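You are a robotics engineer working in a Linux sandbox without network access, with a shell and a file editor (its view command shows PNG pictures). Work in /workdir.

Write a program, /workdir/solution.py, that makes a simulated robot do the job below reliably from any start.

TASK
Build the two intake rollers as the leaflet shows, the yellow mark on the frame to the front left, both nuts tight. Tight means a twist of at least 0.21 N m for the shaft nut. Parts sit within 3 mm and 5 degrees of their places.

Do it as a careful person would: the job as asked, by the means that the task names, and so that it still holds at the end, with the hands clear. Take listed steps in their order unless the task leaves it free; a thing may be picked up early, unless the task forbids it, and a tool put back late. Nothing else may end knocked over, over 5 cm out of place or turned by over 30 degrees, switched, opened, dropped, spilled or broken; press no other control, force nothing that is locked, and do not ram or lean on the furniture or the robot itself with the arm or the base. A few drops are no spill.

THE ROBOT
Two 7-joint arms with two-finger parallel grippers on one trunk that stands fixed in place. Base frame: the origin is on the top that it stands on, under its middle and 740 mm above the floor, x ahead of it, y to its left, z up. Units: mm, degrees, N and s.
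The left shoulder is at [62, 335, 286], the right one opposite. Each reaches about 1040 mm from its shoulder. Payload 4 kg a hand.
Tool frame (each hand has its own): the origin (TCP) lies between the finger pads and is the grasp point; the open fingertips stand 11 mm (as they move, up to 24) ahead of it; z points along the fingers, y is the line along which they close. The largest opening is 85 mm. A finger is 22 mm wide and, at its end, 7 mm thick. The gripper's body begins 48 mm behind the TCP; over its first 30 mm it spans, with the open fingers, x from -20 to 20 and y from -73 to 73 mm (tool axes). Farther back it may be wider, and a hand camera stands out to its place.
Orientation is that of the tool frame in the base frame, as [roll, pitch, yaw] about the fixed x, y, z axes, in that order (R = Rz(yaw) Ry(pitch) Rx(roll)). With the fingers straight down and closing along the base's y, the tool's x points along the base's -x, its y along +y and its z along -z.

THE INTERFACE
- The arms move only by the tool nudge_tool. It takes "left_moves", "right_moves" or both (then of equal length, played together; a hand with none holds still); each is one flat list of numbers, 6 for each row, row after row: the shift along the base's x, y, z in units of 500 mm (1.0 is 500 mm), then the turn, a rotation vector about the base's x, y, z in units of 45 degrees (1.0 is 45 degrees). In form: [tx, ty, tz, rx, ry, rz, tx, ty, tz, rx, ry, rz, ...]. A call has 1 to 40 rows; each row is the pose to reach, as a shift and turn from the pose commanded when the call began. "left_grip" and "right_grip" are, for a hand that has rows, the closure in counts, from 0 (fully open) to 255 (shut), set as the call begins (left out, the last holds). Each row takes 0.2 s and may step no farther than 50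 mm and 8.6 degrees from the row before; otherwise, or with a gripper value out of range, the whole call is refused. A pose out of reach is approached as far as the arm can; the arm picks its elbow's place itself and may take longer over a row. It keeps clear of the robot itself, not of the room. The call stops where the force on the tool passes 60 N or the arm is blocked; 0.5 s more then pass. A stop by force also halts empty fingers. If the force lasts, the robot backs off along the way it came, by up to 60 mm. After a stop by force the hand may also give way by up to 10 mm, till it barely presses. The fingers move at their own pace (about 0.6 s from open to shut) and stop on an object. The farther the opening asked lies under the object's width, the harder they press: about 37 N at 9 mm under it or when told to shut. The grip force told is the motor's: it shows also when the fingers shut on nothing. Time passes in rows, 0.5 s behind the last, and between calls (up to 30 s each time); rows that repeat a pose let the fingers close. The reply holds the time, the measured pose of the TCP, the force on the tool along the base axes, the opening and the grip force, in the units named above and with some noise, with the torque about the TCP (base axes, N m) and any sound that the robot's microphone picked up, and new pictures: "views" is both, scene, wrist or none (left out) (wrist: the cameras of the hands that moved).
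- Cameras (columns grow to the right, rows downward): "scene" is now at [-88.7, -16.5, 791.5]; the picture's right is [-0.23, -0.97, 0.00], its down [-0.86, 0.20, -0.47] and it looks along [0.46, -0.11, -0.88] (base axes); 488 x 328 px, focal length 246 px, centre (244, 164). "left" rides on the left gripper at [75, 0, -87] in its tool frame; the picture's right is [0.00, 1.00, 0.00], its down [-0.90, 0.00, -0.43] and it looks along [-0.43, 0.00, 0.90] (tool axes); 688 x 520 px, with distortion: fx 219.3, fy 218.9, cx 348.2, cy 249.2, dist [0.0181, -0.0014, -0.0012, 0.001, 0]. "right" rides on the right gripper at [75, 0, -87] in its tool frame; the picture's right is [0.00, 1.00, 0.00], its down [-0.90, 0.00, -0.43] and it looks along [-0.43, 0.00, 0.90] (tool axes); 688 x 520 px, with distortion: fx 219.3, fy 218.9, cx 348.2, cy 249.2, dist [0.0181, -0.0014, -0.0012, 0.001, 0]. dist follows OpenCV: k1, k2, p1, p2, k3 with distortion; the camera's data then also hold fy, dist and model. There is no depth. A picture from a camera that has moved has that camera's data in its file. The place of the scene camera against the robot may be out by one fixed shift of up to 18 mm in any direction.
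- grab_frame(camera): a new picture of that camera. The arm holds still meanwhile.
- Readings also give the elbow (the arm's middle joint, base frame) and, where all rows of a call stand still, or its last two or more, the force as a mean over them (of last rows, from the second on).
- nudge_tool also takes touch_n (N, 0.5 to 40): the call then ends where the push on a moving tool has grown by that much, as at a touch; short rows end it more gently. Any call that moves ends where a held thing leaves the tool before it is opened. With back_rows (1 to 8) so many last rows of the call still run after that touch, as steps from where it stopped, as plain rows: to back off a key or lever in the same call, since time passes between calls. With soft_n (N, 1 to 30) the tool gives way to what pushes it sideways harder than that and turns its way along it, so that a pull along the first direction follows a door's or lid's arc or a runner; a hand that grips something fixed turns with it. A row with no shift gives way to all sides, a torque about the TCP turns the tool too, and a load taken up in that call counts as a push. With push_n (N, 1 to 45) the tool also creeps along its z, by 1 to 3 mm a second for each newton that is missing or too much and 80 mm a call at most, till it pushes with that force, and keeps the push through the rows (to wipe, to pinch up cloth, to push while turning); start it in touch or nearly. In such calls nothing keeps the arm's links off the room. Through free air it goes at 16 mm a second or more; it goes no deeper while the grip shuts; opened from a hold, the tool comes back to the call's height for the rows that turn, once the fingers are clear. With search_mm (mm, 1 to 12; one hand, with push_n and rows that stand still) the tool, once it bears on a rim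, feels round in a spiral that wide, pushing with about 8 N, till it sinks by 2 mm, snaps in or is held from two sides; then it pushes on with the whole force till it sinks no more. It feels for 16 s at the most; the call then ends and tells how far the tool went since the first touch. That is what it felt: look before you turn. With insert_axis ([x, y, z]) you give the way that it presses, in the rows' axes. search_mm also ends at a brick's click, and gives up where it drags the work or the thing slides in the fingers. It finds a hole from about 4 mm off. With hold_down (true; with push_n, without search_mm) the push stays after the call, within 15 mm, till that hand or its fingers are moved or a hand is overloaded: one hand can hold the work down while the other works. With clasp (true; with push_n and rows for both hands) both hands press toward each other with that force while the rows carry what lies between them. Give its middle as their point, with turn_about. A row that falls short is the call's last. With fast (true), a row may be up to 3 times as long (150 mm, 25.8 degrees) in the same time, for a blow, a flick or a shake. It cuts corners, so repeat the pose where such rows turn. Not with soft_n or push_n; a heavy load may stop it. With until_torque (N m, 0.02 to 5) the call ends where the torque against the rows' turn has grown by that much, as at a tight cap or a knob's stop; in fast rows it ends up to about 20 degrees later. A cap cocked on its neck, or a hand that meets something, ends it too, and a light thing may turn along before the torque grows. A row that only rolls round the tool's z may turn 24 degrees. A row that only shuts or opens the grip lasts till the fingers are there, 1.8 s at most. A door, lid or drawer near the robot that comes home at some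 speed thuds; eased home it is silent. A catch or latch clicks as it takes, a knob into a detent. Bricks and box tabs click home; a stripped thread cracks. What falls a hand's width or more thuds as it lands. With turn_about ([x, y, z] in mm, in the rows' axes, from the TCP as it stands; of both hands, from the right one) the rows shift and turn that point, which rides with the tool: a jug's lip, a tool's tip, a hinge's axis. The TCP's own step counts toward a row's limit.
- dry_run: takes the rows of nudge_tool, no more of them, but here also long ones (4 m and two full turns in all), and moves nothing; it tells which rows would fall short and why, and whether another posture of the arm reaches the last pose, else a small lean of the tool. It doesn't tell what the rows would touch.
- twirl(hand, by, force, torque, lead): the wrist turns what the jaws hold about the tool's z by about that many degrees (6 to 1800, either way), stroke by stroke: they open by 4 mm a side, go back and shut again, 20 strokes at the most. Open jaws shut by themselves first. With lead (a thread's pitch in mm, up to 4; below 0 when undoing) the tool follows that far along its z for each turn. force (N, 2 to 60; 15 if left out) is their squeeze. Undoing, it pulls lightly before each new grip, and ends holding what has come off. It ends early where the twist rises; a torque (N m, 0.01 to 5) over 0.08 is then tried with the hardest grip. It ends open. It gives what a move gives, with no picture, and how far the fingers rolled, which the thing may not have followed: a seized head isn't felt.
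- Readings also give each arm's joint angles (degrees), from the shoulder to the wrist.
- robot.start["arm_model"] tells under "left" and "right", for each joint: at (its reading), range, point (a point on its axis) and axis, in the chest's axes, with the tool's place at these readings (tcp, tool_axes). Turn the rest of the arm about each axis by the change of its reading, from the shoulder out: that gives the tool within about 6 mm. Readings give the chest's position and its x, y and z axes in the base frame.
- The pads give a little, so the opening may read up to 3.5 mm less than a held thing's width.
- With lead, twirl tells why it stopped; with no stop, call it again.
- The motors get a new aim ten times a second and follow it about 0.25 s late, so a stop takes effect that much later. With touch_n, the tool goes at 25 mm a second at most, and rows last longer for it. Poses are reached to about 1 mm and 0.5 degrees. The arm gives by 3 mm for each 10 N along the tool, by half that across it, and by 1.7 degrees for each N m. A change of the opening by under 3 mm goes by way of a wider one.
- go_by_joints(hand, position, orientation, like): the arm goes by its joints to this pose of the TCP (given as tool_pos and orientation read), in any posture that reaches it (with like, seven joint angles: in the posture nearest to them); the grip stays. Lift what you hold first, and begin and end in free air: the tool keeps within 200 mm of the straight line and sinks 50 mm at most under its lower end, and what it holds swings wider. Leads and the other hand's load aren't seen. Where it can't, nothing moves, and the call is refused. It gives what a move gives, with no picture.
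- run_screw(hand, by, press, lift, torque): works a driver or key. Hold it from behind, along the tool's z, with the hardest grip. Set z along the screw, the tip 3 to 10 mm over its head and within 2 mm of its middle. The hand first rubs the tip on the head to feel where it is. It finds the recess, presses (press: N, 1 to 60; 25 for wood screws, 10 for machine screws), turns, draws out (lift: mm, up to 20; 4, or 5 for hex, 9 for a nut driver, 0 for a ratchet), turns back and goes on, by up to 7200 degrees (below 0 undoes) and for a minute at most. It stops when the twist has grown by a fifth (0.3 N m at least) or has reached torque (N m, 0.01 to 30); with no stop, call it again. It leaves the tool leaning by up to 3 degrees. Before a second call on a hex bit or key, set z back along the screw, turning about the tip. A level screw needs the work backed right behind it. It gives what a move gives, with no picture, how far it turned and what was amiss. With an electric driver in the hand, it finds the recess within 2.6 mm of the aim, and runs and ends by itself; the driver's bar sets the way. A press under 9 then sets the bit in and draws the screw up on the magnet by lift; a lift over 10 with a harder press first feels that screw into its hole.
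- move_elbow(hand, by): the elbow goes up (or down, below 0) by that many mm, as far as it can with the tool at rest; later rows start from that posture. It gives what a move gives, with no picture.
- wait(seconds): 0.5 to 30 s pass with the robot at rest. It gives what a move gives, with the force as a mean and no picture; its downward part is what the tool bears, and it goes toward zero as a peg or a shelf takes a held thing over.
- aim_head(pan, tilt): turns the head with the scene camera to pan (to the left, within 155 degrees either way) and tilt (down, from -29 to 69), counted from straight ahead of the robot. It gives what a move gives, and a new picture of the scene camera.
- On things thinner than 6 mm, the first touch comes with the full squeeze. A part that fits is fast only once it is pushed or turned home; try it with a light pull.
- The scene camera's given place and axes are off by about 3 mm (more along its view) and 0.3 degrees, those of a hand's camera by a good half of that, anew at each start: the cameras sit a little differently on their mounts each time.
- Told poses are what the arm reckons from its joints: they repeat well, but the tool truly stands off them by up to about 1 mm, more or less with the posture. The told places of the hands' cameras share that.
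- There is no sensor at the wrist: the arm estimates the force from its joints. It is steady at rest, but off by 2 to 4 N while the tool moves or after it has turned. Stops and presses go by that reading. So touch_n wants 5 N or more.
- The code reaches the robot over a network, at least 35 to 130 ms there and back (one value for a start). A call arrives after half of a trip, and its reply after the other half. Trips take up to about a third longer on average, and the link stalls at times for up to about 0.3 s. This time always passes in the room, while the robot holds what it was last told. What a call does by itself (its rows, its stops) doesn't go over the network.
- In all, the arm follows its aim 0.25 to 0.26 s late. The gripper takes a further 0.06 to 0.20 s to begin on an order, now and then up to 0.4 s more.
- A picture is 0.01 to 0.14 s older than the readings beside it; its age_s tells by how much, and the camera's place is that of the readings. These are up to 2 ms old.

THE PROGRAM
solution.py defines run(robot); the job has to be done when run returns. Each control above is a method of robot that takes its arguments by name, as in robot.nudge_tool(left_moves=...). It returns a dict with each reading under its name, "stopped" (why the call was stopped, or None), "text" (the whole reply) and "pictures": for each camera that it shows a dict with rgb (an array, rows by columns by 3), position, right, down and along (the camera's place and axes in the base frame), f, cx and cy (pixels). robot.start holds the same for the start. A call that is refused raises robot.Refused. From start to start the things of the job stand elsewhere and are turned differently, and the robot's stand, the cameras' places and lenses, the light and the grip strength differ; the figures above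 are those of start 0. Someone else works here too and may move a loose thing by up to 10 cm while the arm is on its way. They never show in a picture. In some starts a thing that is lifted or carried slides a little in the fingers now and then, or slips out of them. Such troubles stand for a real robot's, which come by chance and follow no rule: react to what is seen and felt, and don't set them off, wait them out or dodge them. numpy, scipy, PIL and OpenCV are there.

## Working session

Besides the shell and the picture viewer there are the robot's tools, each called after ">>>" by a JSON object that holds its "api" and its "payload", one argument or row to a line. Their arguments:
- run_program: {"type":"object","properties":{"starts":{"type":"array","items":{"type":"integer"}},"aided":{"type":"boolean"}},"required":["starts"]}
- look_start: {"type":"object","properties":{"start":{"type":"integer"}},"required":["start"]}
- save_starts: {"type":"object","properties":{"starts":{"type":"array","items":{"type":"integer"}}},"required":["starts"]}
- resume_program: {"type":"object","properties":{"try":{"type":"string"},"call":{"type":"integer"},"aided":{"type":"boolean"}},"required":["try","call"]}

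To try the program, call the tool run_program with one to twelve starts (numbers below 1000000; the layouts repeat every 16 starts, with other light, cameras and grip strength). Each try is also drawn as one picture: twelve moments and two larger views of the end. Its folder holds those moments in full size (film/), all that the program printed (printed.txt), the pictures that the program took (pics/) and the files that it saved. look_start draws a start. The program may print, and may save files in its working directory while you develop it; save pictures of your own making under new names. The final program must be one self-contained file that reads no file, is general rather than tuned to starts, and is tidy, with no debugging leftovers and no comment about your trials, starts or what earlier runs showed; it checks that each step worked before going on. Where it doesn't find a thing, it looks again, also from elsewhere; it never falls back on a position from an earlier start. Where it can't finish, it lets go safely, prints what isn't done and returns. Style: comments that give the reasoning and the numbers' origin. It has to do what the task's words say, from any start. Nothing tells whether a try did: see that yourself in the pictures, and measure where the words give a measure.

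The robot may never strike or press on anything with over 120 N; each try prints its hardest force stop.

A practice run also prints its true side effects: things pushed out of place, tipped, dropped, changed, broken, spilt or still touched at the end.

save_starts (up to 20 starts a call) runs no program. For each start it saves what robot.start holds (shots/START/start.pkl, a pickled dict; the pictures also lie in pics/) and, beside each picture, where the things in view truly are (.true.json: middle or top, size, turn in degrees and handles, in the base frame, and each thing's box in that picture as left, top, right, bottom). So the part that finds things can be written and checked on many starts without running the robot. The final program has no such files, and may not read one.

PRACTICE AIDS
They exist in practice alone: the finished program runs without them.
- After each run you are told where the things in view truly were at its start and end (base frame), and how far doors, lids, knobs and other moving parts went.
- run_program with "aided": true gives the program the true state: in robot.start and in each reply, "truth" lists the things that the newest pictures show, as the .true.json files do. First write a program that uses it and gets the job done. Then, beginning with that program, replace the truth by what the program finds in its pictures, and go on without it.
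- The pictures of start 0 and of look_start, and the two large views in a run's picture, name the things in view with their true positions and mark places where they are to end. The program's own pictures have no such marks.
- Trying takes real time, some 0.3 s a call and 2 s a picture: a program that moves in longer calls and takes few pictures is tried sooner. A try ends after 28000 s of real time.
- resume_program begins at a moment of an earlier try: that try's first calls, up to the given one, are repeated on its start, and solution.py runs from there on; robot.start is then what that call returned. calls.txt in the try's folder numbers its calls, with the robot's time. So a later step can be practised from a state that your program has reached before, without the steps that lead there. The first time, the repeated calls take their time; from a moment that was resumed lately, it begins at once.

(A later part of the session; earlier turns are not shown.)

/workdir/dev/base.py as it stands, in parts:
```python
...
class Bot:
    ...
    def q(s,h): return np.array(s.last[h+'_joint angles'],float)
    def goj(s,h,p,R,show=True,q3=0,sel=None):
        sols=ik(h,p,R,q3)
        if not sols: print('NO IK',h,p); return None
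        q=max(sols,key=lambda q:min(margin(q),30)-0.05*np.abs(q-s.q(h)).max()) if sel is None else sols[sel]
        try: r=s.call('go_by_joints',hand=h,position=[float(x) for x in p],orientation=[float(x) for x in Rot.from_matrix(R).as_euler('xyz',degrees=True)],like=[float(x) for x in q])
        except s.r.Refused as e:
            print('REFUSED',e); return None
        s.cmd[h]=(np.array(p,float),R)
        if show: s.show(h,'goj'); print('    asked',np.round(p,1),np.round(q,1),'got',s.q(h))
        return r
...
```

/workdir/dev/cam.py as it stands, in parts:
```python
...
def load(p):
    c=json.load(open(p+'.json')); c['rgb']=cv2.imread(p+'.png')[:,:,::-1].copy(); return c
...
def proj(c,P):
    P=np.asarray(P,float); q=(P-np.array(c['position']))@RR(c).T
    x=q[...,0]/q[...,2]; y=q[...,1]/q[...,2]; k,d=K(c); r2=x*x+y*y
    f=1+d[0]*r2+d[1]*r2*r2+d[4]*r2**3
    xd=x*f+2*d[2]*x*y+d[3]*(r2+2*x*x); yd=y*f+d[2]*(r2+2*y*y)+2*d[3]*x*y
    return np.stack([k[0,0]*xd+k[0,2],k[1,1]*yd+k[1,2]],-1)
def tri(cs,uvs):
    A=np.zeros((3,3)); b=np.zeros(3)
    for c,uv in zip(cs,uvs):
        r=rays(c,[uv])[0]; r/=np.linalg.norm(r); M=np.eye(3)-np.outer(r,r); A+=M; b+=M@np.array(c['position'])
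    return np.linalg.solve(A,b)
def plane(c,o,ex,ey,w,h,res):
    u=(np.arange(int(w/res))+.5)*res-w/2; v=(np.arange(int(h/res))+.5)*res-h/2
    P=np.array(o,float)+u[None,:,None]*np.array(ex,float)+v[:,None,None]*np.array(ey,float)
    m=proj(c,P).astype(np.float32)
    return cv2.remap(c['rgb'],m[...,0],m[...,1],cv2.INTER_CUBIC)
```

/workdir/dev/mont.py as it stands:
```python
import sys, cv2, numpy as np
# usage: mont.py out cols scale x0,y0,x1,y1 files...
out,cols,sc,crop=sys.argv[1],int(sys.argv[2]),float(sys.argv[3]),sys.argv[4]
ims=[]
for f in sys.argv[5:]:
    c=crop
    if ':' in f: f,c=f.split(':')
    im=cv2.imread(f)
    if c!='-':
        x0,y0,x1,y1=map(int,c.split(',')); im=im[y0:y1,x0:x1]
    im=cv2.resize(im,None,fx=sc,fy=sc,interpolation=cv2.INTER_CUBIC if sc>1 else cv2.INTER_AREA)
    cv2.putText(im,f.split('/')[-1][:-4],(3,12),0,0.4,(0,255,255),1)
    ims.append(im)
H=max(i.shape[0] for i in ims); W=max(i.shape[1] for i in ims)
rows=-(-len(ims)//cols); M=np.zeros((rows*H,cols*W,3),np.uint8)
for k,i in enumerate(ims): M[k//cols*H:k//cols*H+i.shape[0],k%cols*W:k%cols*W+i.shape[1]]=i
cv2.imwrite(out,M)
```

View /workdir/dev/a.png

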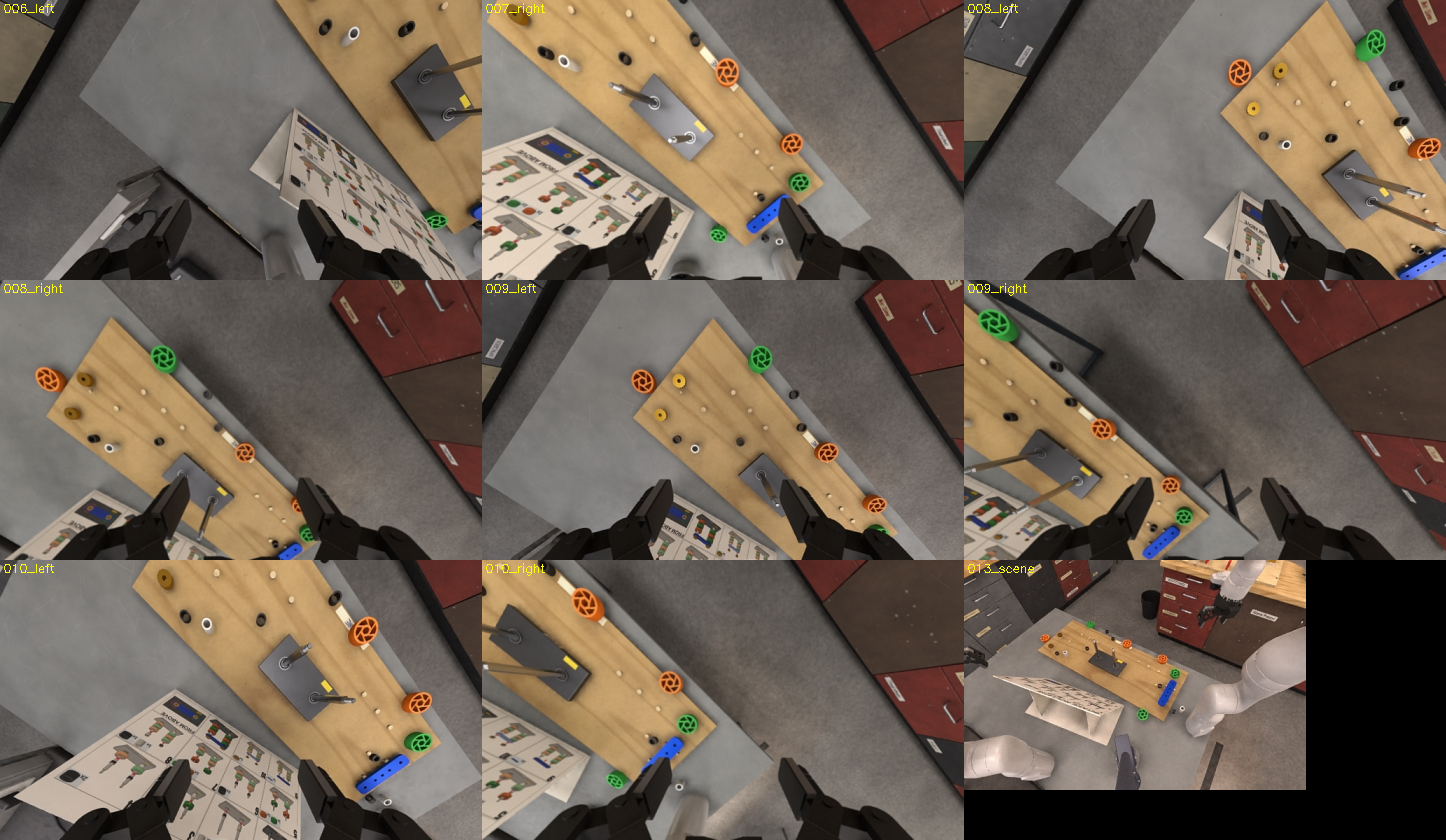

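```bash
cd /workdir; cat > dev/data.py <<'E'
import sys,glob,json,os; sys.path.insert(0,'/workdir/dev')
from cam import *
def truth(i):
    th={}
    for c in ['scene','left','right']:
        for t in json.load(open(f'/workdir/shots/{i%16}/pics/000_{c}.true.json'))['things']: th[(t['name'],tuple(t['centre']))]=t
    return list(th.values())
def board(i):
    t=[t for t in truth(i) if t['name']=='side plate'][0]; a=np.radians(t['yaw']-180)
    u=np.array([np.cos(a),np.sin(a),0]); v=np.array([-u[1],u[0],0]); c=np.array(t['centre'])+20*u+355*v; c[2]=0
    return c,u,v
def survey(i):
    d=glob.glob(f'/workdir/runs/01[01]_start{i}')[0]
    return [dict(load(f[:-4]),name=os.path.basename(f)[:-4]) for f in sorted(glob.glob(d+'/pics/*.png'))]
E
python3 - <<'E'
import sys; sys.path.insert(0,'dev')
from data import *
out=[]
for z in (12,26):
    ims=[]
    for i in range(16):
        c,u,v=board(i)
        for p in survey(i):
            if 'scene' in p['name'] or p['name'][:3]=='000': continue
            p['rgb'][285:]=0
            im=plane(p,c+[0,0,z],v,u,840,340,0.7).astype(np.float16); im[cv2.erode((im.sum(2)>0).astype(np.uint8),np.ones((9,9)))==0]=np.nan
            if i%2==0: ims.append(im)
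    out.append(np.nan_to_num(np.stack([np.nanmedian(np.array([m[...,k] for m in ims],np.float32),0) for k in range(3)],-1)).astype(np.uint8))
cv2.imwrite('dev/a.png',np.vstack(out)[:,:,::-1])
P='runs/003_start1/pics/'
a,b,c,d,e=[load(P+n+'_left') for n in ('031','033','035','038','027')]
print(tri([a,b],[(336,349),(336,299)]),tri([a,b,e],[(260,360),(233,388),(520,211)]),tri([c,d],[(220,194),(609,47)]), tri([b,e],[(331,184),(601,139)]))
E
```

```text
[503.1364478  439.3758993   13.35244921] [514.49496371 375.57582359  35.93967798] [587.88464916 325.30684406 -17.10807455] [423.43139311 439.11193383  18.79598694]
```

View /workdir/dev/a.png

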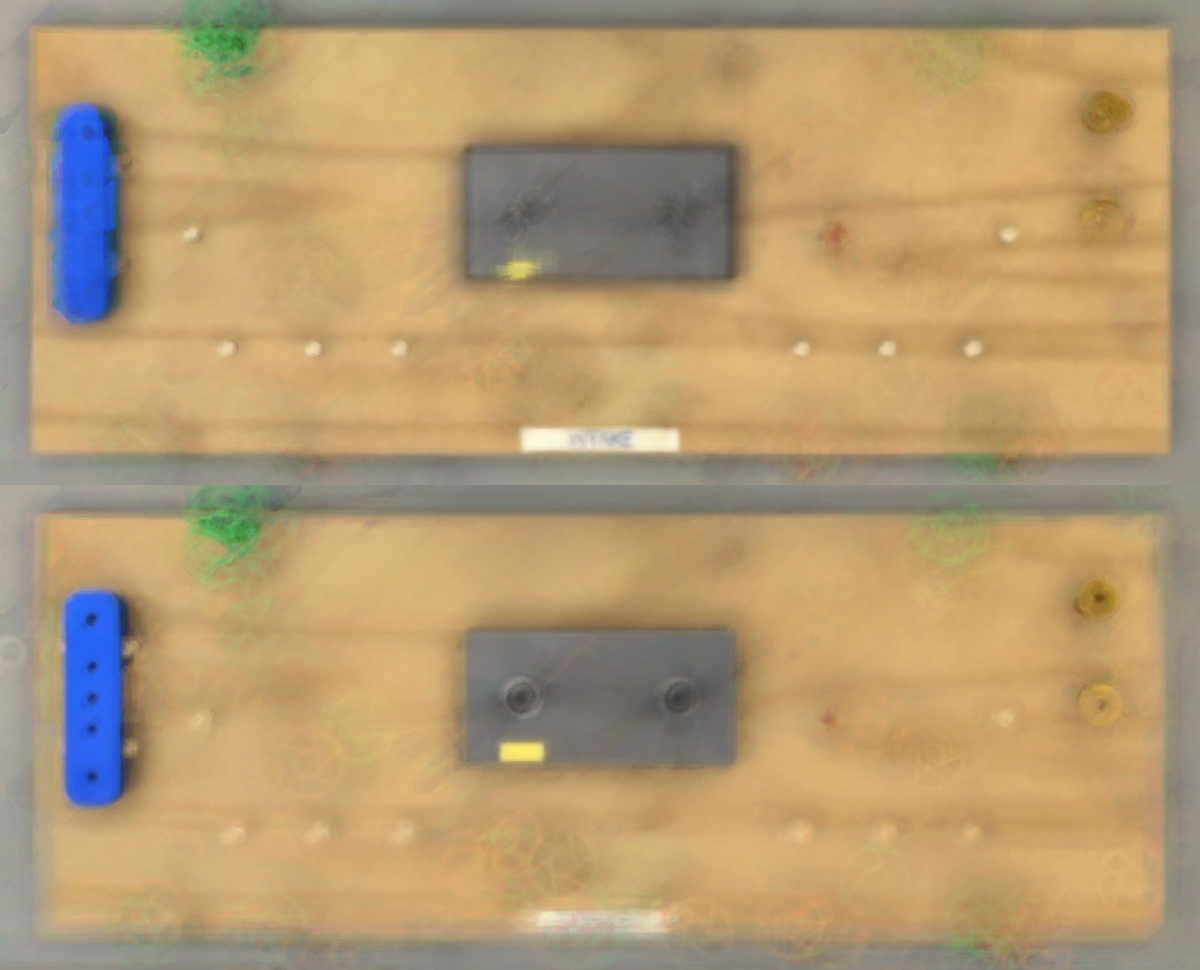

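```bash
cd /workdir
python3 - <<'E'
import sys; sys.path.insert(0,'dev')
from data import *
np.set_printoptions(precision=2,suppress=True,linewidth=200)
def samp(p,P):
    m=proj(p,P); ok=(m[:,0]>2)&(m[:,0]<685)&(m[:,1]>2)&(m[:,1]<280)
    if ok.mean()<0.3: return None
    m=np.round(m[ok]).astype(int); return np.median(p['rgb'][m[:,1],m[:,0]],0)
ring=lambda r:np.c_[r*np.cos(np.arange(24)*.2618),r*np.sin(np.arange(24)*.2618),np.zeros(24)]
S={}
rng=np.random.default_rng(0)
for i in range(16):
    c,u,v=board(i)
    for p in survey(i):
        if 'scene' in p['name'] or p['name'][:3]=='000': continue
        w=samp(p,c+[0,0,12]+rng.uniform(-140,140,(300,1))*u+rng.uniform(-390,390,(300,1))*v)
        if w is None: continue
        S.setdefault('wood',[]).append(w); g=np.array([200,160,100])/w
        def add(k,P):
            x=samp(p,P)
            if x is not None: S.setdefault(k,[]).append(x*g)
        add('table',c+180*u+rng.uniform(-390,390,(300,1))*v)
        add('frame',c+[0,0,28]-20*u+ring(25)); add('mark',c+[0,0,28]+18*u-55*v+ring(3))
        for t in truth(i):
            if t['tilt'] in (0,180): add(t['name'],t['centre']+ring(t['size'][1]/2-(2 if 'nut' not in t['name'] else 5))+[0,0,t['size'][2]/2])
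for k,x in S.items():
    x=np.array(x)+5; f=np.c_[x[:,1],np.log(x[:,0]/x[:,1]),np.log(x[:,1]/x[:,2])]
    print(f'{k:22}',len(x),*[np.percentile(f[:,j],[1,10,50,90,99]) for j in range(3)])
ims=[]
for i in range(16):
    s=survey(i); c,u,v=board(i)
    p=[q for q in s if q['name']==('000_left' if u[1]<-.5 else '000_right')][0]
    p=[q for q in s if q['name'].endswith('left')][-1] if u[1]<-.5 or c[1]>0 else [q for q in s if q['name'].endswith('right')][2]
    ims.append(p['rgb'][110:390,130:560][::-1,::-1])
cv2.imwrite('dev/a.png',cv2.resize(np.vstack([np.hstack(ims[k*4:k*4+4]) for k in range(4)])[:,:,::-1],None,fx=.85,fy=.85,interpolation=cv2.INTER_AREA))
E
```

```text
wood                   160 [131.18 144.   168.   194.   217.82] [0.11 0.13 0.19 0.24 0.27] [0.23 0.29 0.38 0.45 0.48]
table                  122 [141.82 146.3  153.7  159.96 166.98] [0.01 0.02 0.03 0.05 0.07] [0.06 0.09 0.13 0.16 0.17]
frame                  126 [ 68.63  77.62 110.56 139.69 178.37] [0.01 0.02 0.04 0.08 0.16] [0.02 0.06 0.09 0.13 0.21]
mark                   140 [ 98.59 199.73 230.24 243.15 250.69] [-0.01  0.02  0.08  0.18  0.23] [0.37 0.53 0.79 1.16 1.69]
green intake wheel     238 [119.27 151.   186.2  203.9  215.06] [-0.92 -0.75 -0.59 -0.45 -0.24] [0.45 0.62 0.72 0.82 1.  ]
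short spacer           535 [ 32.3   54.45  80.9  103.46 141.21] [0.03 0.05 0.14 0.19 0.23] [0.08 0.13 0.24 0.35 0.43]
orange intake wheel    234 [ 83.33 113.63 153.79 169.25 183.97] [0.24 0.31 0.42 0.57 0.75] [0.38 0.49 0.62 0.82 1.23]
side plate             65 [ 78.33  86.87 100.78 137.95 160.67] [-0.96 -0.91 -0.71 -0.39 -0.18] [-0.91 -0.88 -0.76 -0.44 -0.11]
shaft nut              88 [ 87.67  93.16 108.67 224.45 248.45] [0.01 0.09 0.33 0.37 0.42] [0.24 0.65 1.14 1.26 1.32]
long spacer            176 [131.92 156.8  208.02 246.97 267.24] [0.   0.02 0.06 0.12 0.17] [0.05 0.09 0.14 0.25 0.36]
```

View /workdir/dev/a.png

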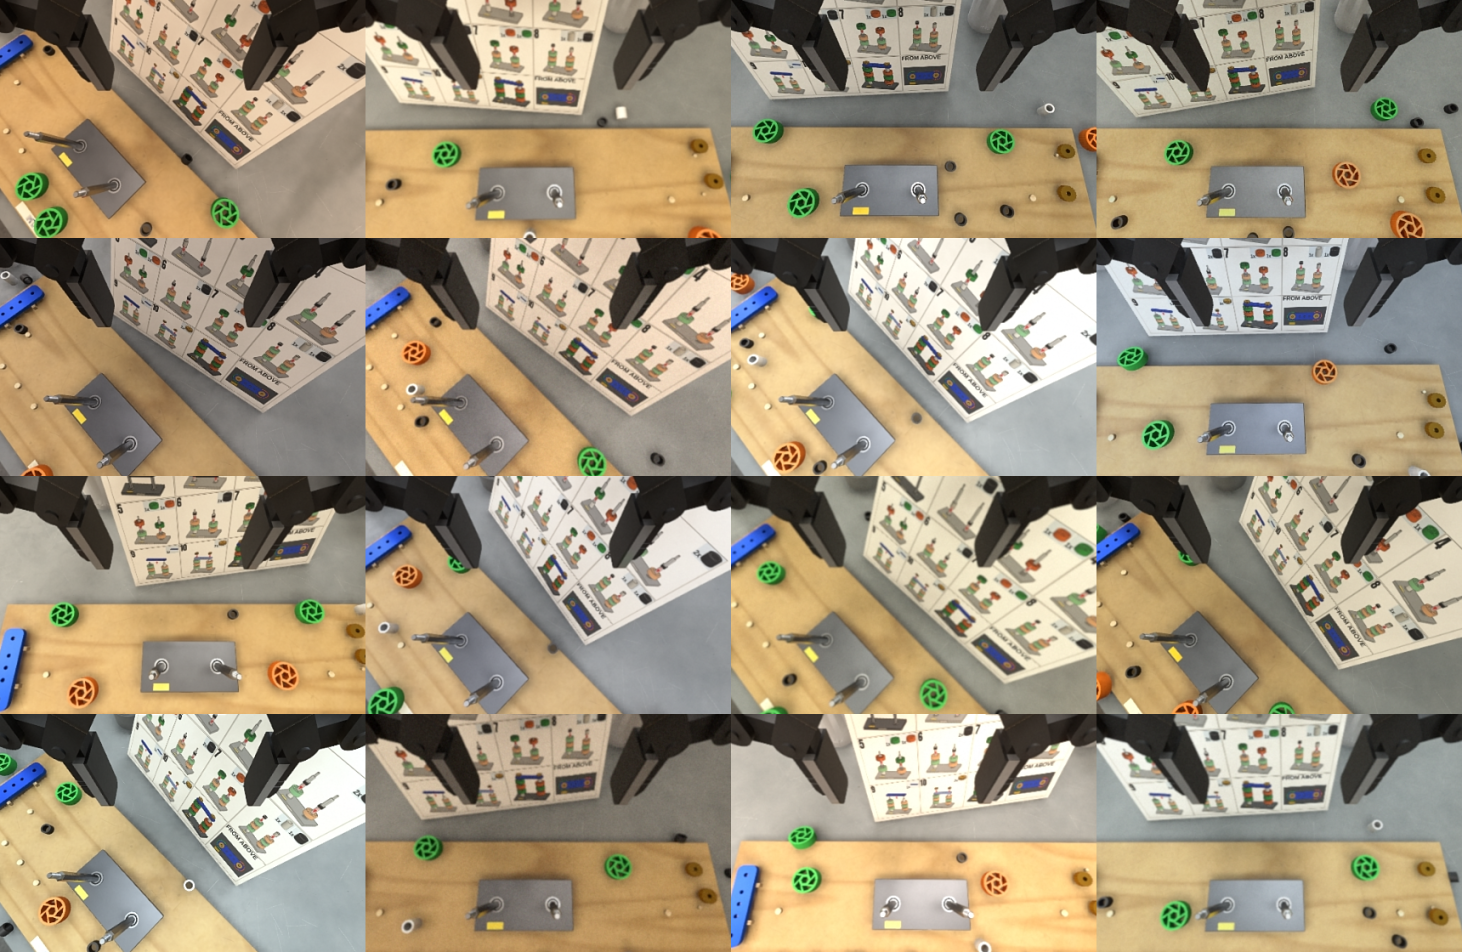

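```bash
cd /workdir; mkdir -p src; cat > src/a_geom.py <<'E'
"""Build the two intake rollers of the leaflet.

The hands survey the table and a small model of it is kept (board, frame, leaflet, loose parts). Each ring is then
taken with the tool leaning so that the hand camera looks straight down its bore, measured in the fingers, set on its
shaft and led down it. Rings that lie, lean or sit in a tight corner are first stood upright on the board. The side
plate and the two nuts follow. Lengths are in mm, angles in degrees, everything in the base frame unless said.
"""
import cv2
import numpy as np
from scipy import ndimage
from scipy.spatial.transform import Rotation

# ---------------------------------------------------------------------------------------------------------------------
# The kit, as measured in close pictures. Board and frame axes: x to their front (label, yellow mark), y along them.
# ---------------------------------------------------------------------------------------------------------------------

# Leaflet steps 2 to 8, from the bottom: (shaft at the yellow mark, other shaft). Step 9 is the plate, 10 the nuts.
STEPS = [('long', 'short'), ('green', 'orange'), ('short', 'short'), ('orange', 'green'),
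         ('short', 'short'), ('green', 'orange'), ('short', 'long')]
WHEELS = ('green', 'orange')
RADIUS = {'green': 25.4, 'orange': 25.4, 'short': 11.0, 'long': 11.0, 'nut': 14.6}
HEIGHT = {'green': 19.05, 'orange': 19.05, 'short': 12.7, 'long': 25.4, 'nut': 14.0, 'plate': 8.0}
BORE = {'short': 7.65, 'long': 7.65, 'nut': 4.1, 'plate': 4.25}
PLATE_HALF = (19.0, 75.0)
PLATE_HOLES = (-55.0, -22.0, 0.0, 22.0, 55.0)

BOARD_HALF, BOARD_TOP = (150.0, 398.0), 12.0
PEGS = [(75, s * y) for s in (-1, 1) for y in (140, 200, 260)] + [(-5, -285), (-5, 285), (-90, 350), (-15, 350)]
PEG_RADIUS, PEG_TOP = 6.0, 21.0
RAILS, RAIL_HALF, RAIL_TOP = [(-53, -355), (13, -355)], (4.0, 24.0), 22.0
LABEL, LABEL_HALF = (138.0, 0.0), (8.0, 55.0)

FRAME_HALF, FRAME_TOP, SEAT_Z = (46.0, 92.0), 28.0, 29.0
MARK, MARK_HALF = (37.5, -55.0), (6.0, 15.0)
SHAFT_Y = (-55.0, 55.0)             # the corners of both hexagons point along the frame
HEX_TOP, CHAMFER, TIP_Z = 151.0, 4.0, 170.0

# The leaflet's sheet leans back at 60 degrees; x is the way it faces, from the middle of its stand.
SHEET_HALF, SHEET_FOOT, SHEET_HEAD, SHEET_TOP = 215.0, 98.0, -55.0, 266.0
STAND_HALF = (98.0, 172.0)

UP = np.array([0.0, 0.0, 1.0])


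class Trouble(Exception):
    """A step did not work out; the caller may try it another way."""


# ---------------------------------------------------------------------------------------------------------------------
# Poses (4 x 4 matrices)
# ---------------------------------------------------------------------------------------------------------------------

def turn(vector):
    return Rotation.from_rotvec(np.asarray(vector, float), degrees=True).as_matrix()


def turn_vector(matrix):
    return Rotation.from_matrix(matrix).as_rotvec(degrees=True)


def rot_z(angle):
    c, s = np.cos(np.radians(angle)), np.sin(np.radians(angle))
    return np.array([[c, -s, 0], [s, c, 0], [0, 0, 1]])


def rot_y(angle):
    c, s = np.cos(np.radians(angle)), np.sin(np.radians(angle))
    return np.array([[c, 0, s], [0, 1, 0], [-s, 0, c]])


def pose(position=(0, 0, 0), rotation=None):
    out = np.eye(4)
    out[:3, 3] = position
    if rotation is not None:
        out[:3, :3] = rotation
    return out


def inverse(p):
    return pose(-p[:3, :3].T @ p[:3, 3], p[:3, :3].T)


def apply(p, points):
    return np.asarray(points, float) @ p[:3, :3].T + p[:3, 3]


def shifted(p, by):
    return pose(p[:3, 3] + by, p[:3, :3])


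def yaw_of(p):
    return np.degrees(np.arctan2(p[1, 0], p[0, 0]))


def angle_between(a, b):
    return np.degrees(np.arccos(np.clip(a @ b, -1, 1)))


def tilt_of(p):
    return angle_between(p[:3, 2], UP)


def wrap(angle, period=360.0):
    return (angle + period / 2) % period - period / 2


def unit(v):
    return v / (np.linalg.norm(v, axis=-1, keepdims=True) + 1e-12)


def ramp(value, zero, one):
    return np.clip((value - zero) / (one - zero), 0, 1)


def lattice(xs, ys, zs):
    return np.stack(np.meshgrid(xs, ys, zs, indexing='ij'), -1).reshape(-1, 3).astype(float)


E
cat > src/b_view.py <<'E'
# ---------------------------------------------------------------------------------------------------------------------
# Pictures, and fitting outlines to them
# ---------------------------------------------------------------------------------------------------------------------

WOOD = np.array([200.0, 160.0, 100.0])      # pictures are scaled so that the board has this colour


def sample(image, pixels, interpolation=cv2.INTER_LINEAR):
    """Values of an image at fractional pixels of any array shape."""
    flat = np.clip(pixels.reshape(-1, 2), -1e4, 1e4).astype(np.float32)
    count = len(flat)
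    flat = np.resize(flat, (-(-count // 256), 256, 2))      # remap wants a map with short sides
    values = cv2.remap(image, flat, None, interpolation, borderMode=cv2.BORDER_REPLICATE)
    return values.reshape((-1,) + image.shape[2:])[:count].reshape(pixels.shape[:-1] + image.shape[2:])


class View:
    """One picture with its camera. offset corrects the camera's told place, in the camera's own axes."""

    def __init__(self, picture, offset=(0, 0, 0), opening=None):
        self.rgb = np.asarray(picture['rgb'], np.float32)
        self.axes = unit(np.array([picture['right'], picture['down'], picture['along']], float))
        self.position = np.asarray(picture['position'], float) + np.asarray(offset, float) @ self.axes
        self.focal = np.array([picture['f'], picture.get('fy', picture['f'])], float)
        # The told centre counts from the picture's corner, array indices from the first pixel's middle.
        self.centre = np.array([picture['cx'], picture['cy']], float) - 0.5
        self.dist = np.array(picture.get('dist', np.zeros(5)), float)
        self.opening = opening          # of the fingers in the picture; None for the head's camera
        self.gain = np.ones(3, np.float32)

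    def slopes(self, points):
        local = (np.asarray(points, float) - self.position) @ self.axes.T
        return np.clip(local[..., :2] / np.maximum(local[..., 2:], 1e-3), -2.2, 2.2)

    def project(self, points):
        xy = self.slopes(points)
        x, y = xy[..., 0], xy[..., 1]
        k1, k2, p1, p2, k3 = self.dist
        r2 = x * x + y * y
        scale = 1 + r2 * (k1 + r2 * (k2 + r2 * k3))
        bent = np.stack([x * scale + 2 * p1 * x * y + p2 * (r2 + 2 * x * x),
                         y * scale + p1 * (r2 + 2 * y * y) + 2 * p2 * x * y], -1)
        return bent * self.focal + self.centre

    def frames(self, points):
        pixels = self.project(points)
        return ((pixels > 3) & (pixels < np.array(self.rgb.shape[1::-1]) - 4)).all(-1)

    def sees(self, points):
        """In the picture and not behind this camera's own gripper, whose outline is given in ray slopes."""
        seen = self.frames(points)
        if self.opening is not None:
            xy = self.slopes(points)
            side, down = np.abs(xy[..., 0]), xy[..., 1]
            tip = 0.07 + 0.07 * (self.opening / 85) ** 2
            gap = self.opening / 250 - 0.02
            arms = (side > gap) & (side < gap + 0.14 + 1.5 * (down - tip)) & (down > tip)
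            seen &= ~arms & (down < np.where(side > gap, 0.40, 0.58))
        return seen

    def colours(self, points):
        return sample(self.rgb, self.project(points)) * self.gain


def tints(rgb):
    """log(R/G) and log(G/B): they don't change with exposure, and a colour cast only shifts them."""
    logs = np.log(rgb + 5)
    return logs[..., 0] - logs[..., 1], logs[..., 1] - logs[..., 2]


def mean_over(views, points, measure, prior=0.3):
    """Mean of a colour measure over the views that see each point, drawn to zero where few do."""
    total, count = 0.0, prior
    for view in views:
        seen = view.sees(points)
        total, count = total + seen * measure(view.colours(points)), count + seen
    return total / count


def polygon(corners, z=0.0, step=2.0, closed=True):
    """Outline samples as rows of (point, direction), left out at the corners, where edges blur into each other."""
    corners = np.array(corners, float)
    if corners.shape[1] == 2:
        corners = np.c_[corners, np.full(len(corners), z)]
    rows = []
    for a, b in zip(corners, np.roll(corners, -1, 0) if closed else corners[1:]):
        count = max(1, int(np.linalg.norm(b - a) / step) - 1)
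        rows += [np.r_[a + (b - a) * (i + 1) / (count + 1), unit(b - a)] for i in range(count)]
    return np.array(rows)


def rectangle(half, z, step, middle=(0, 0)):
    return polygon(np.array([(1, 1), (-1, 1), (-1, -1), (1, -1)]) * half + middle, z, step)


def circle(radius, z, count, middle=(0, 0)):
    angle = np.arange(count) * 2 * np.pi / count
    c, s = np.cos(angle), np.sin(angle)
    return np.c_[radius * c + middle[0], radius * s + middle[1], np.full(count, z), -s, c, np.zeros(count)]


def in_picture(view, where, outline):
    """Pixels of an outline at a pose, and the unit normals there."""
    pixels = view.project(apply(where, outline[:, :3]))
    along = unit(view.project(apply(where, outline[:, :3] + 0.2 * outline[:, 3:6])) - pixels)
    return pixels, np.c_[along[:, 1], -along[:, 0]]


def edge_offsets(view, pixels, normals, reach, tint=None):
    """For each pixel, how far along its normal the best edge lies, and its contrast in grey levels a pixel.

    tint (weights of R, G, B) asks for edges where that mix falls outward; without it any change of colour counts.
    """
    steps = np.arange(-reach - 1, reach + 1.01, 0.5)
    profile = sample(view.rgb, pixels[:, None] + steps[:, None] * normals[:, None], cv2.INTER_CUBIC)
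    change = (profile[:, :-2] - profile[:, 2:]) * view.gain
    strength = np.sqrt((change ** 2).mean(-1)) if tint is None else np.maximum(change @ tint, 0)
    steps = steps[2:-2]
    before, here, after = strength[:, :-2], strength[:, 1:-1], strength[:, 2:]
    peaks = np.where((here >= before) & (here >= after), here, 0)
    # Beyond a clear contrast, nearness decides between edges.
    best = np.argmax(peaks / (peaks + 12) * np.exp(-0.5 * (steps / reach) ** 2), 1)
    rows = np.arange(len(best))
    a, b, c = before[rows, best], here[rows, best], after[rows, best]
    between = np.clip(0.25 * (c - a) / np.maximum(2 * b - a - c, 1e-3), -0.25, 0.25)
    return steps[best] + between, peaks[rows, best]


FLAT = (1, 1, 0, 0, 0, 1)       # freedoms of a fit: shifts along and turns about the base's x, y, z
SLIDE = (1, 1, 0, 0, 0, 0)
SHIFT = (1, 1, 1, 0, 0, 0)
LEVEL = (1, 1, 1, 0, 0, 1)
FREE = (1, 1, 1, 1, 1, 1)


def nudged(where, step):
    return pose(where[:3, 3] + step[:3], turn(step[3:]) @ where[:3, :3])


def fit_outline(views, where, outline_for, freedom, reaches, tint=None):
    """Move a pose till its outline lies on the pictures' edges (robust Gauss-Newton, one round for each reach in px).

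    outline_for(view, pose) gives the visible outline in the thing's own axes. Returns the pose and the share of the
    outline that has an edge right on it.
    """
    free = np.flatnonzero(freedom)
    share = 0.0
    for reach in reaches:
        slopes, offsets, contrasts = [], [], []
        for view in views:
            outline = outline_for(view, where)
            if len(outline) < 6:
                continue
            pixels, normals = in_picture(view, where, outline)
            offset, contrast = edge_offsets(view, pixels, normals, reach, tint)
            points = apply(where, outline[:, :3])
            arms = np.radians(points - where[:3, 3])
            motions = np.stack([np.broadcast_to(np.eye(3)[i], points.shape) if i < 3
                                else np.cross(np.eye(3)[i - 3], arms) for i in free])
            slopes.append(((view.project(points + 0.1 * motions) - pixels) * normals).sum(-1).T / 0.1)
            offsets.append(offset)
            contrasts.append(contrast)
        if not slopes:
            return where, 0.0
        slope, offset, contrast = np.vstack(slopes), np.concatenate(offsets), np.concatenate(contrasts)
        trust = ramp(contrast, 2.5, 9.0)        # grain alone gives about 2.5
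        step = np.zeros(6)
        for scale in (reach, reach / 2, max(0.4, reach / 4)):
            weight = trust / (1 + ((offset - slope @ step[free]) / scale) ** 2) ** 2
            normal = slope.T @ (slope * weight[:, None]) + 0.02 * np.eye(len(free))
            step[free] = np.linalg.solve(normal, slope.T @ (weight * offset))
        where = nudged(where, step)
        share = float(np.mean(trust * np.exp(-0.5 * ((offset - slope @ step[free]) / 0.6) ** 2)))
    return where, share


def unhidden(outline):
    """outline_for of a fixed outline that only the gripper may hide."""
    return lambda view, where: outline[view.sees(apply(where, outline[:, :3]))]


E
cat > src/c_fixed.py <<'E'
# ---------------------------------------------------------------------------------------------------------------------
# Finding the board, the frame and the leaflet
# ---------------------------------------------------------------------------------------------------------------------

def best_rectangle(values, xs, ys, half, rim, yaws):
    """Pose of the rectangle whose inside stands out most from its rim in a map of values."""
    cell = xs[1] - xs[0]
    span = np.arange(-int((np.hypot(*half) + rim) / cell), int((np.hypot(*half) + rim) / cell) + 1) * cell
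    offsets = lattice(span, span, [0])
    best = (-np.inf, None)
    for yaw in yaws:
        outside = (np.abs(offsets @ rot_z(yaw))[:, :2] - half).max(1).reshape(len(span), -1)
        inner, outer = outside < 0, (outside >= 0) & (outside < rim)
        kernel = inner / inner.sum() - outer / outer.sum()
        score = cv2.filter2D(values.reshape(len(xs), -1), -1, kernel, borderType=cv2.BORDER_CONSTANT)
        i, j = np.unravel_index(score.argmax(), score.shape)
        if score[i, j] > best[0]:
            best = (score[i, j], pose((xs[i], ys[j], 0), rot_z(yaw)))
    return best[1]


def facing(views, where, patch, measure):
    """Of a pose and its half turn, the one under which the patch shows more of a colour measure."""
    choices = [where, where @ pose(rotation=rot_z(180))]
    return max(choices, key=lambda p: mean_over(views, apply(p, patch), measure).mean())


def yellowness(rgb):
    return tints(rgb)[1]


def find_board(views):
    """The board is the big rectangle of wood colour on the grey table; its white label marks its front."""
    xs, ys = np.arange(-100, 1100, 8.0), np.arange(-850, 850, 8.0)
    wood = mean_over(views, lattice(xs, ys, [BOARD_TOP]), lambda rgb: np.clip(yellowness(rgb), -0.1, 0.5))
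    where = best_rectangle(wood, xs, ys, BOARD_HALF, 40, np.arange(-90, 90, 3))
    where, share = fit_outline(views, where, unhidden(rectangle(BOARD_HALF, BOARD_TOP, 12)), FLAT, (9, 5, 3, 2),
                               np.array([0.8, 0.0, -0.5]))
    if share < 0.2:
        raise Trouble('the kit board is not in sight')
    label = lattice([LABEL[0] - 3, LABEL[0] + 3], np.linspace(-50, 50, 21), [BOARD_TOP])
    return facing(views, where, label, lambda rgb: rgb[..., 2])


def balance(view, board, otherwise):
    """Take colour cast and exposure out of a picture by the board's wood, or as in this camera's last picture."""
    points = apply(board, lattice(np.linspace(-140, 120, 14), np.linspace(-390, 390, 40), [BOARD_TOP]))
    view.gain = np.ones(3, np.float32)
    colours = view.colours(points[view.sees(points)])
    red, yellow = tints(colours * otherwise)
    colours = colours[(np.abs(red - 0.2) < 0.13) & (np.abs(yellow - 0.42) < 0.24)]
    view.gain = (WOOD / np.median(colours, 0) if len(colours) > 25 else otherwise).astype(np.float32)


FRAME_OUTLINE = np.vstack([rectangle(FRAME_HALF, FRAME_TOP, 3), rectangle(MARK_HALF, FRAME_TOP, 2, MARK)])


def find_frame(views, board):
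    """The frame's foot is the grey rectangle on the wood; the yellow mark tells which shaft is which."""
    xs, ys = np.arange(-200, 200, 3.0), np.arange(-440, 440, 3.0)
    points = lattice(xs, ys, [FRAME_TOP])
    grey = mean_over(views, apply(board, points), lambda rgb: ramp(np.abs(yellowness(rgb) - 0.1), 0.3, 0.1))
    grey *= (np.abs(points[:, :2]) < BOARD_HALF).all(1)
    where = board @ best_rectangle(grey, xs, ys, FRAME_HALF, 20, np.arange(-90, 90, 3))
    where, _ = fit_outline(views, where, unhidden(rectangle(FRAME_HALF, FRAME_TOP, 4)), FLAT, (5, 3))
    mark = lattice(MARK[0] + np.array([-3, 0, 3]), MARK[1] + np.linspace(-10, 10, 5), [FRAME_TOP])
    where, share = fit_outline(views, facing(views, where, mark, yellowness), unhidden(FRAME_OUTLINE), FLAT, (3, 2, 2))
    if share < 0.25:
        raise Trouble('the frame is not in sight')
    return where


SHEET = np.array([(SHEET_FOOT, -SHEET_HALF, 2), (SHEET_FOOT, SHEET_HALF, 2),
                  (SHEET_HEAD, SHEET_HALF, SHEET_TOP), (SHEET_HEAD, -SHEET_HALF, SHEET_TOP)])


def find_leaflet(views, board):
    """The leaflet stands behind the board. Its print makes it the one busy surface there, so search for the pose
    whose sheet covers the most detail, then settle it on its edges."""
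    across, upward = [a.reshape(-1, 1) for a in np.meshgrid(np.linspace(0.04, 0.96, 9), np.linspace(0.05, 0.85, 6))]
    face = SHEET[0] + across * (SHEET[1] - SHEET[0]) + upward * (SHEET[3] - SHEET[0])
    places = lattice(np.arange(-480, -200, 14), np.arange(-280, 281, 14), [0])
    yaws = np.arange(-40, 41, 5)
    points = apply(board, np.stack([places[:, None] + face @ rot_z(yaw).T for yaw in yaws]).reshape(-1, len(face), 3))
    edge = apply(board, rectangle(np.add(BOARD_HALF, 10), BOARD_TOP, 20)[:, :3])
    total, count = 0.0, 0.5
    for view in views:
        grey = cv2.GaussianBlur(np.log(view.rgb[..., 1] + 20), (0, 0), 1.0)
        detail = cv2.GaussianBlur(ramp(np.abs(grey - cv2.medianBlur(grey, 5)), 0.004, 0.02), (0, 0), 5.0)
        busy = ramp(detail, 0.02, 0.15) - 0.5
        outline = view.project(edge[view.frames(edge)]).astype(np.int32)
        if len(outline) > 2:
            cv2.fillConvexPoly(busy, cv2.convexHull(outline), -0.5)
        seen = view.sees(points)
        total, count = total + seen * sample(busy, view.project(points)), count + seen
    score = (total / count).mean(1)
    fits = []
    for index in np.argsort(-score)[:12:2]:
        guess = board @ pose(places[index % len(places)], rot_z(yaws[index // len(places)]))
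        fits.append(fit_outline(views, guess, unhidden(polygon(SHEET, step=10)), FLAT, (16, 12, 8, 5, 3, 2),
                                np.full(3, 1 / 3)))
    where, share = max(fits, key=lambda fit: fit[1])
    if share < 0.12:
        raise Trouble('the leaflet is not in sight')
    return where


E
cat > dev/lib.py <<'E'
import sys,glob,os,json,time,pickle
sys.path.insert(0,'/workdir/dev')
for f in sorted(glob.glob('/workdir/src/*.py')): exec(compile(open(f).read(),f,'exec'))
import data, cam
np.set_printoptions(precision=2,suppress=True,linewidth=200)
def sviews(i):
    out=[]
    for p in data.survey(i):
        if p['name'][:3]=='001': continue
        v=View(p,opening=None if 'scene' in p['name'] else 85); v.name=p['name']; out.append(v)
    return out
def crop(v,centre,half,sc,outl=(),raw=False):
    c=np.round(centre).astype(int)
    M=np.array([[sc,0,sc*(half-c[0])],[0,sc,sc*(half-c[1])]],float)
    im=cv2.warpAffine(np.clip(v.rgb*(1 if raw else v.gain),0,255).astype(np.uint8),M,(int(2*half*sc),)*2,flags=cv2.INTER_CUBIC)
    for px,col in outl:
        for p in px: cv2.circle(im,tuple(np.round((p*sc+M[:,2])*4).astype(int)),3,col,-1,cv2.LINE_AA,2)
    return im
def sheet(ims,cols,path='/workdir/dev/a.png'):
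    ims=list(ims); ims+=[ims[0]*0]*(-len(ims)%cols)
    cv2.imwrite(path,np.vstack([np.hstack(ims[k:k+cols]) for k in range(0,len(ims),cols)])[:,:,::-1])
def label(im,t,y=11):
    cv2.putText(im,t,(2,y),0,0.38,(0,0,0),2); cv2.putText(im,t,(2,y),0,0.38,(255,255,0),1); return im
E
cat > dev/t1.py <<'E'
from lib import *
ims=[]; W={}
for i in range(16):
    vs=sviews(i); hv=[v for v in vs if v.opening]; t=time.time()
    b=find_board(hv); c,u,v=data.board(i)
    for w in vs: balance(w,b,np.ones(3))
    f=find_frame(hv,b); t1=time.time()
    l=find_leaflet(hv,b); W[i]=(b,f,l)
    ll=inverse(b)@l
    print(i,(b[:3,3]-c)[:2],round(yaw_of(b),2),(f[:3,3]-c+20*u)[:2],round(yaw_of(f),2),l[:2,3],round(yaw_of(l)+90,1),ll[:2,3],round(yaw_of(ll)),'%.2f'%fit_outline(hv,l,unhidden(polygon(SHEET,step=10)),FLAT,(2,),np.full(3,1/3))[1],'%.1f %.1f'%(t1-t,time.time()-t1))
    a,up=np.meshgrid(np.linspace(-.03,1.03,360),np.linspace(1.03,-.03,260))
    P=apply(l,SHEET[0]+a[...,None]*(SHEET[1]-SHEET[0])+up[...,None]*(SHEET[3]-SHEET[0]))
    best=np.zeros(a.shape); im=np.zeros(P.shape)
    for w in hv:
        px=w.project(P); g=np.gradient(px,axis=0); h=np.gradient(px,axis=1); r=np.abs(g[...,0]*h[...,1]-g[...,1]*h[...,0])*w.sees(P)
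        m=r>best; best[m]=r[m]; im[m]=w.colours(P)[m]
    ims.append(label(np.clip(im,0,255).astype(np.uint8),str(i)))
sheet(ims,4); pickle.dump(W,open('/workdir/dev/W.pkl','wb'))
E
cd dev; python3 t1.py
```

```text
Traceback (most recent call last):
  File "/workdir/dev/t1.py", line 5, in <module>
    b=find_board(hv); c,u,v=data.board(i)
  File "/workdir/src/c_fixed.py", line 40, in find_board
    raise Trouble('the kit board is not in sight')
lib.Trouble: the kit board is not in sight
```

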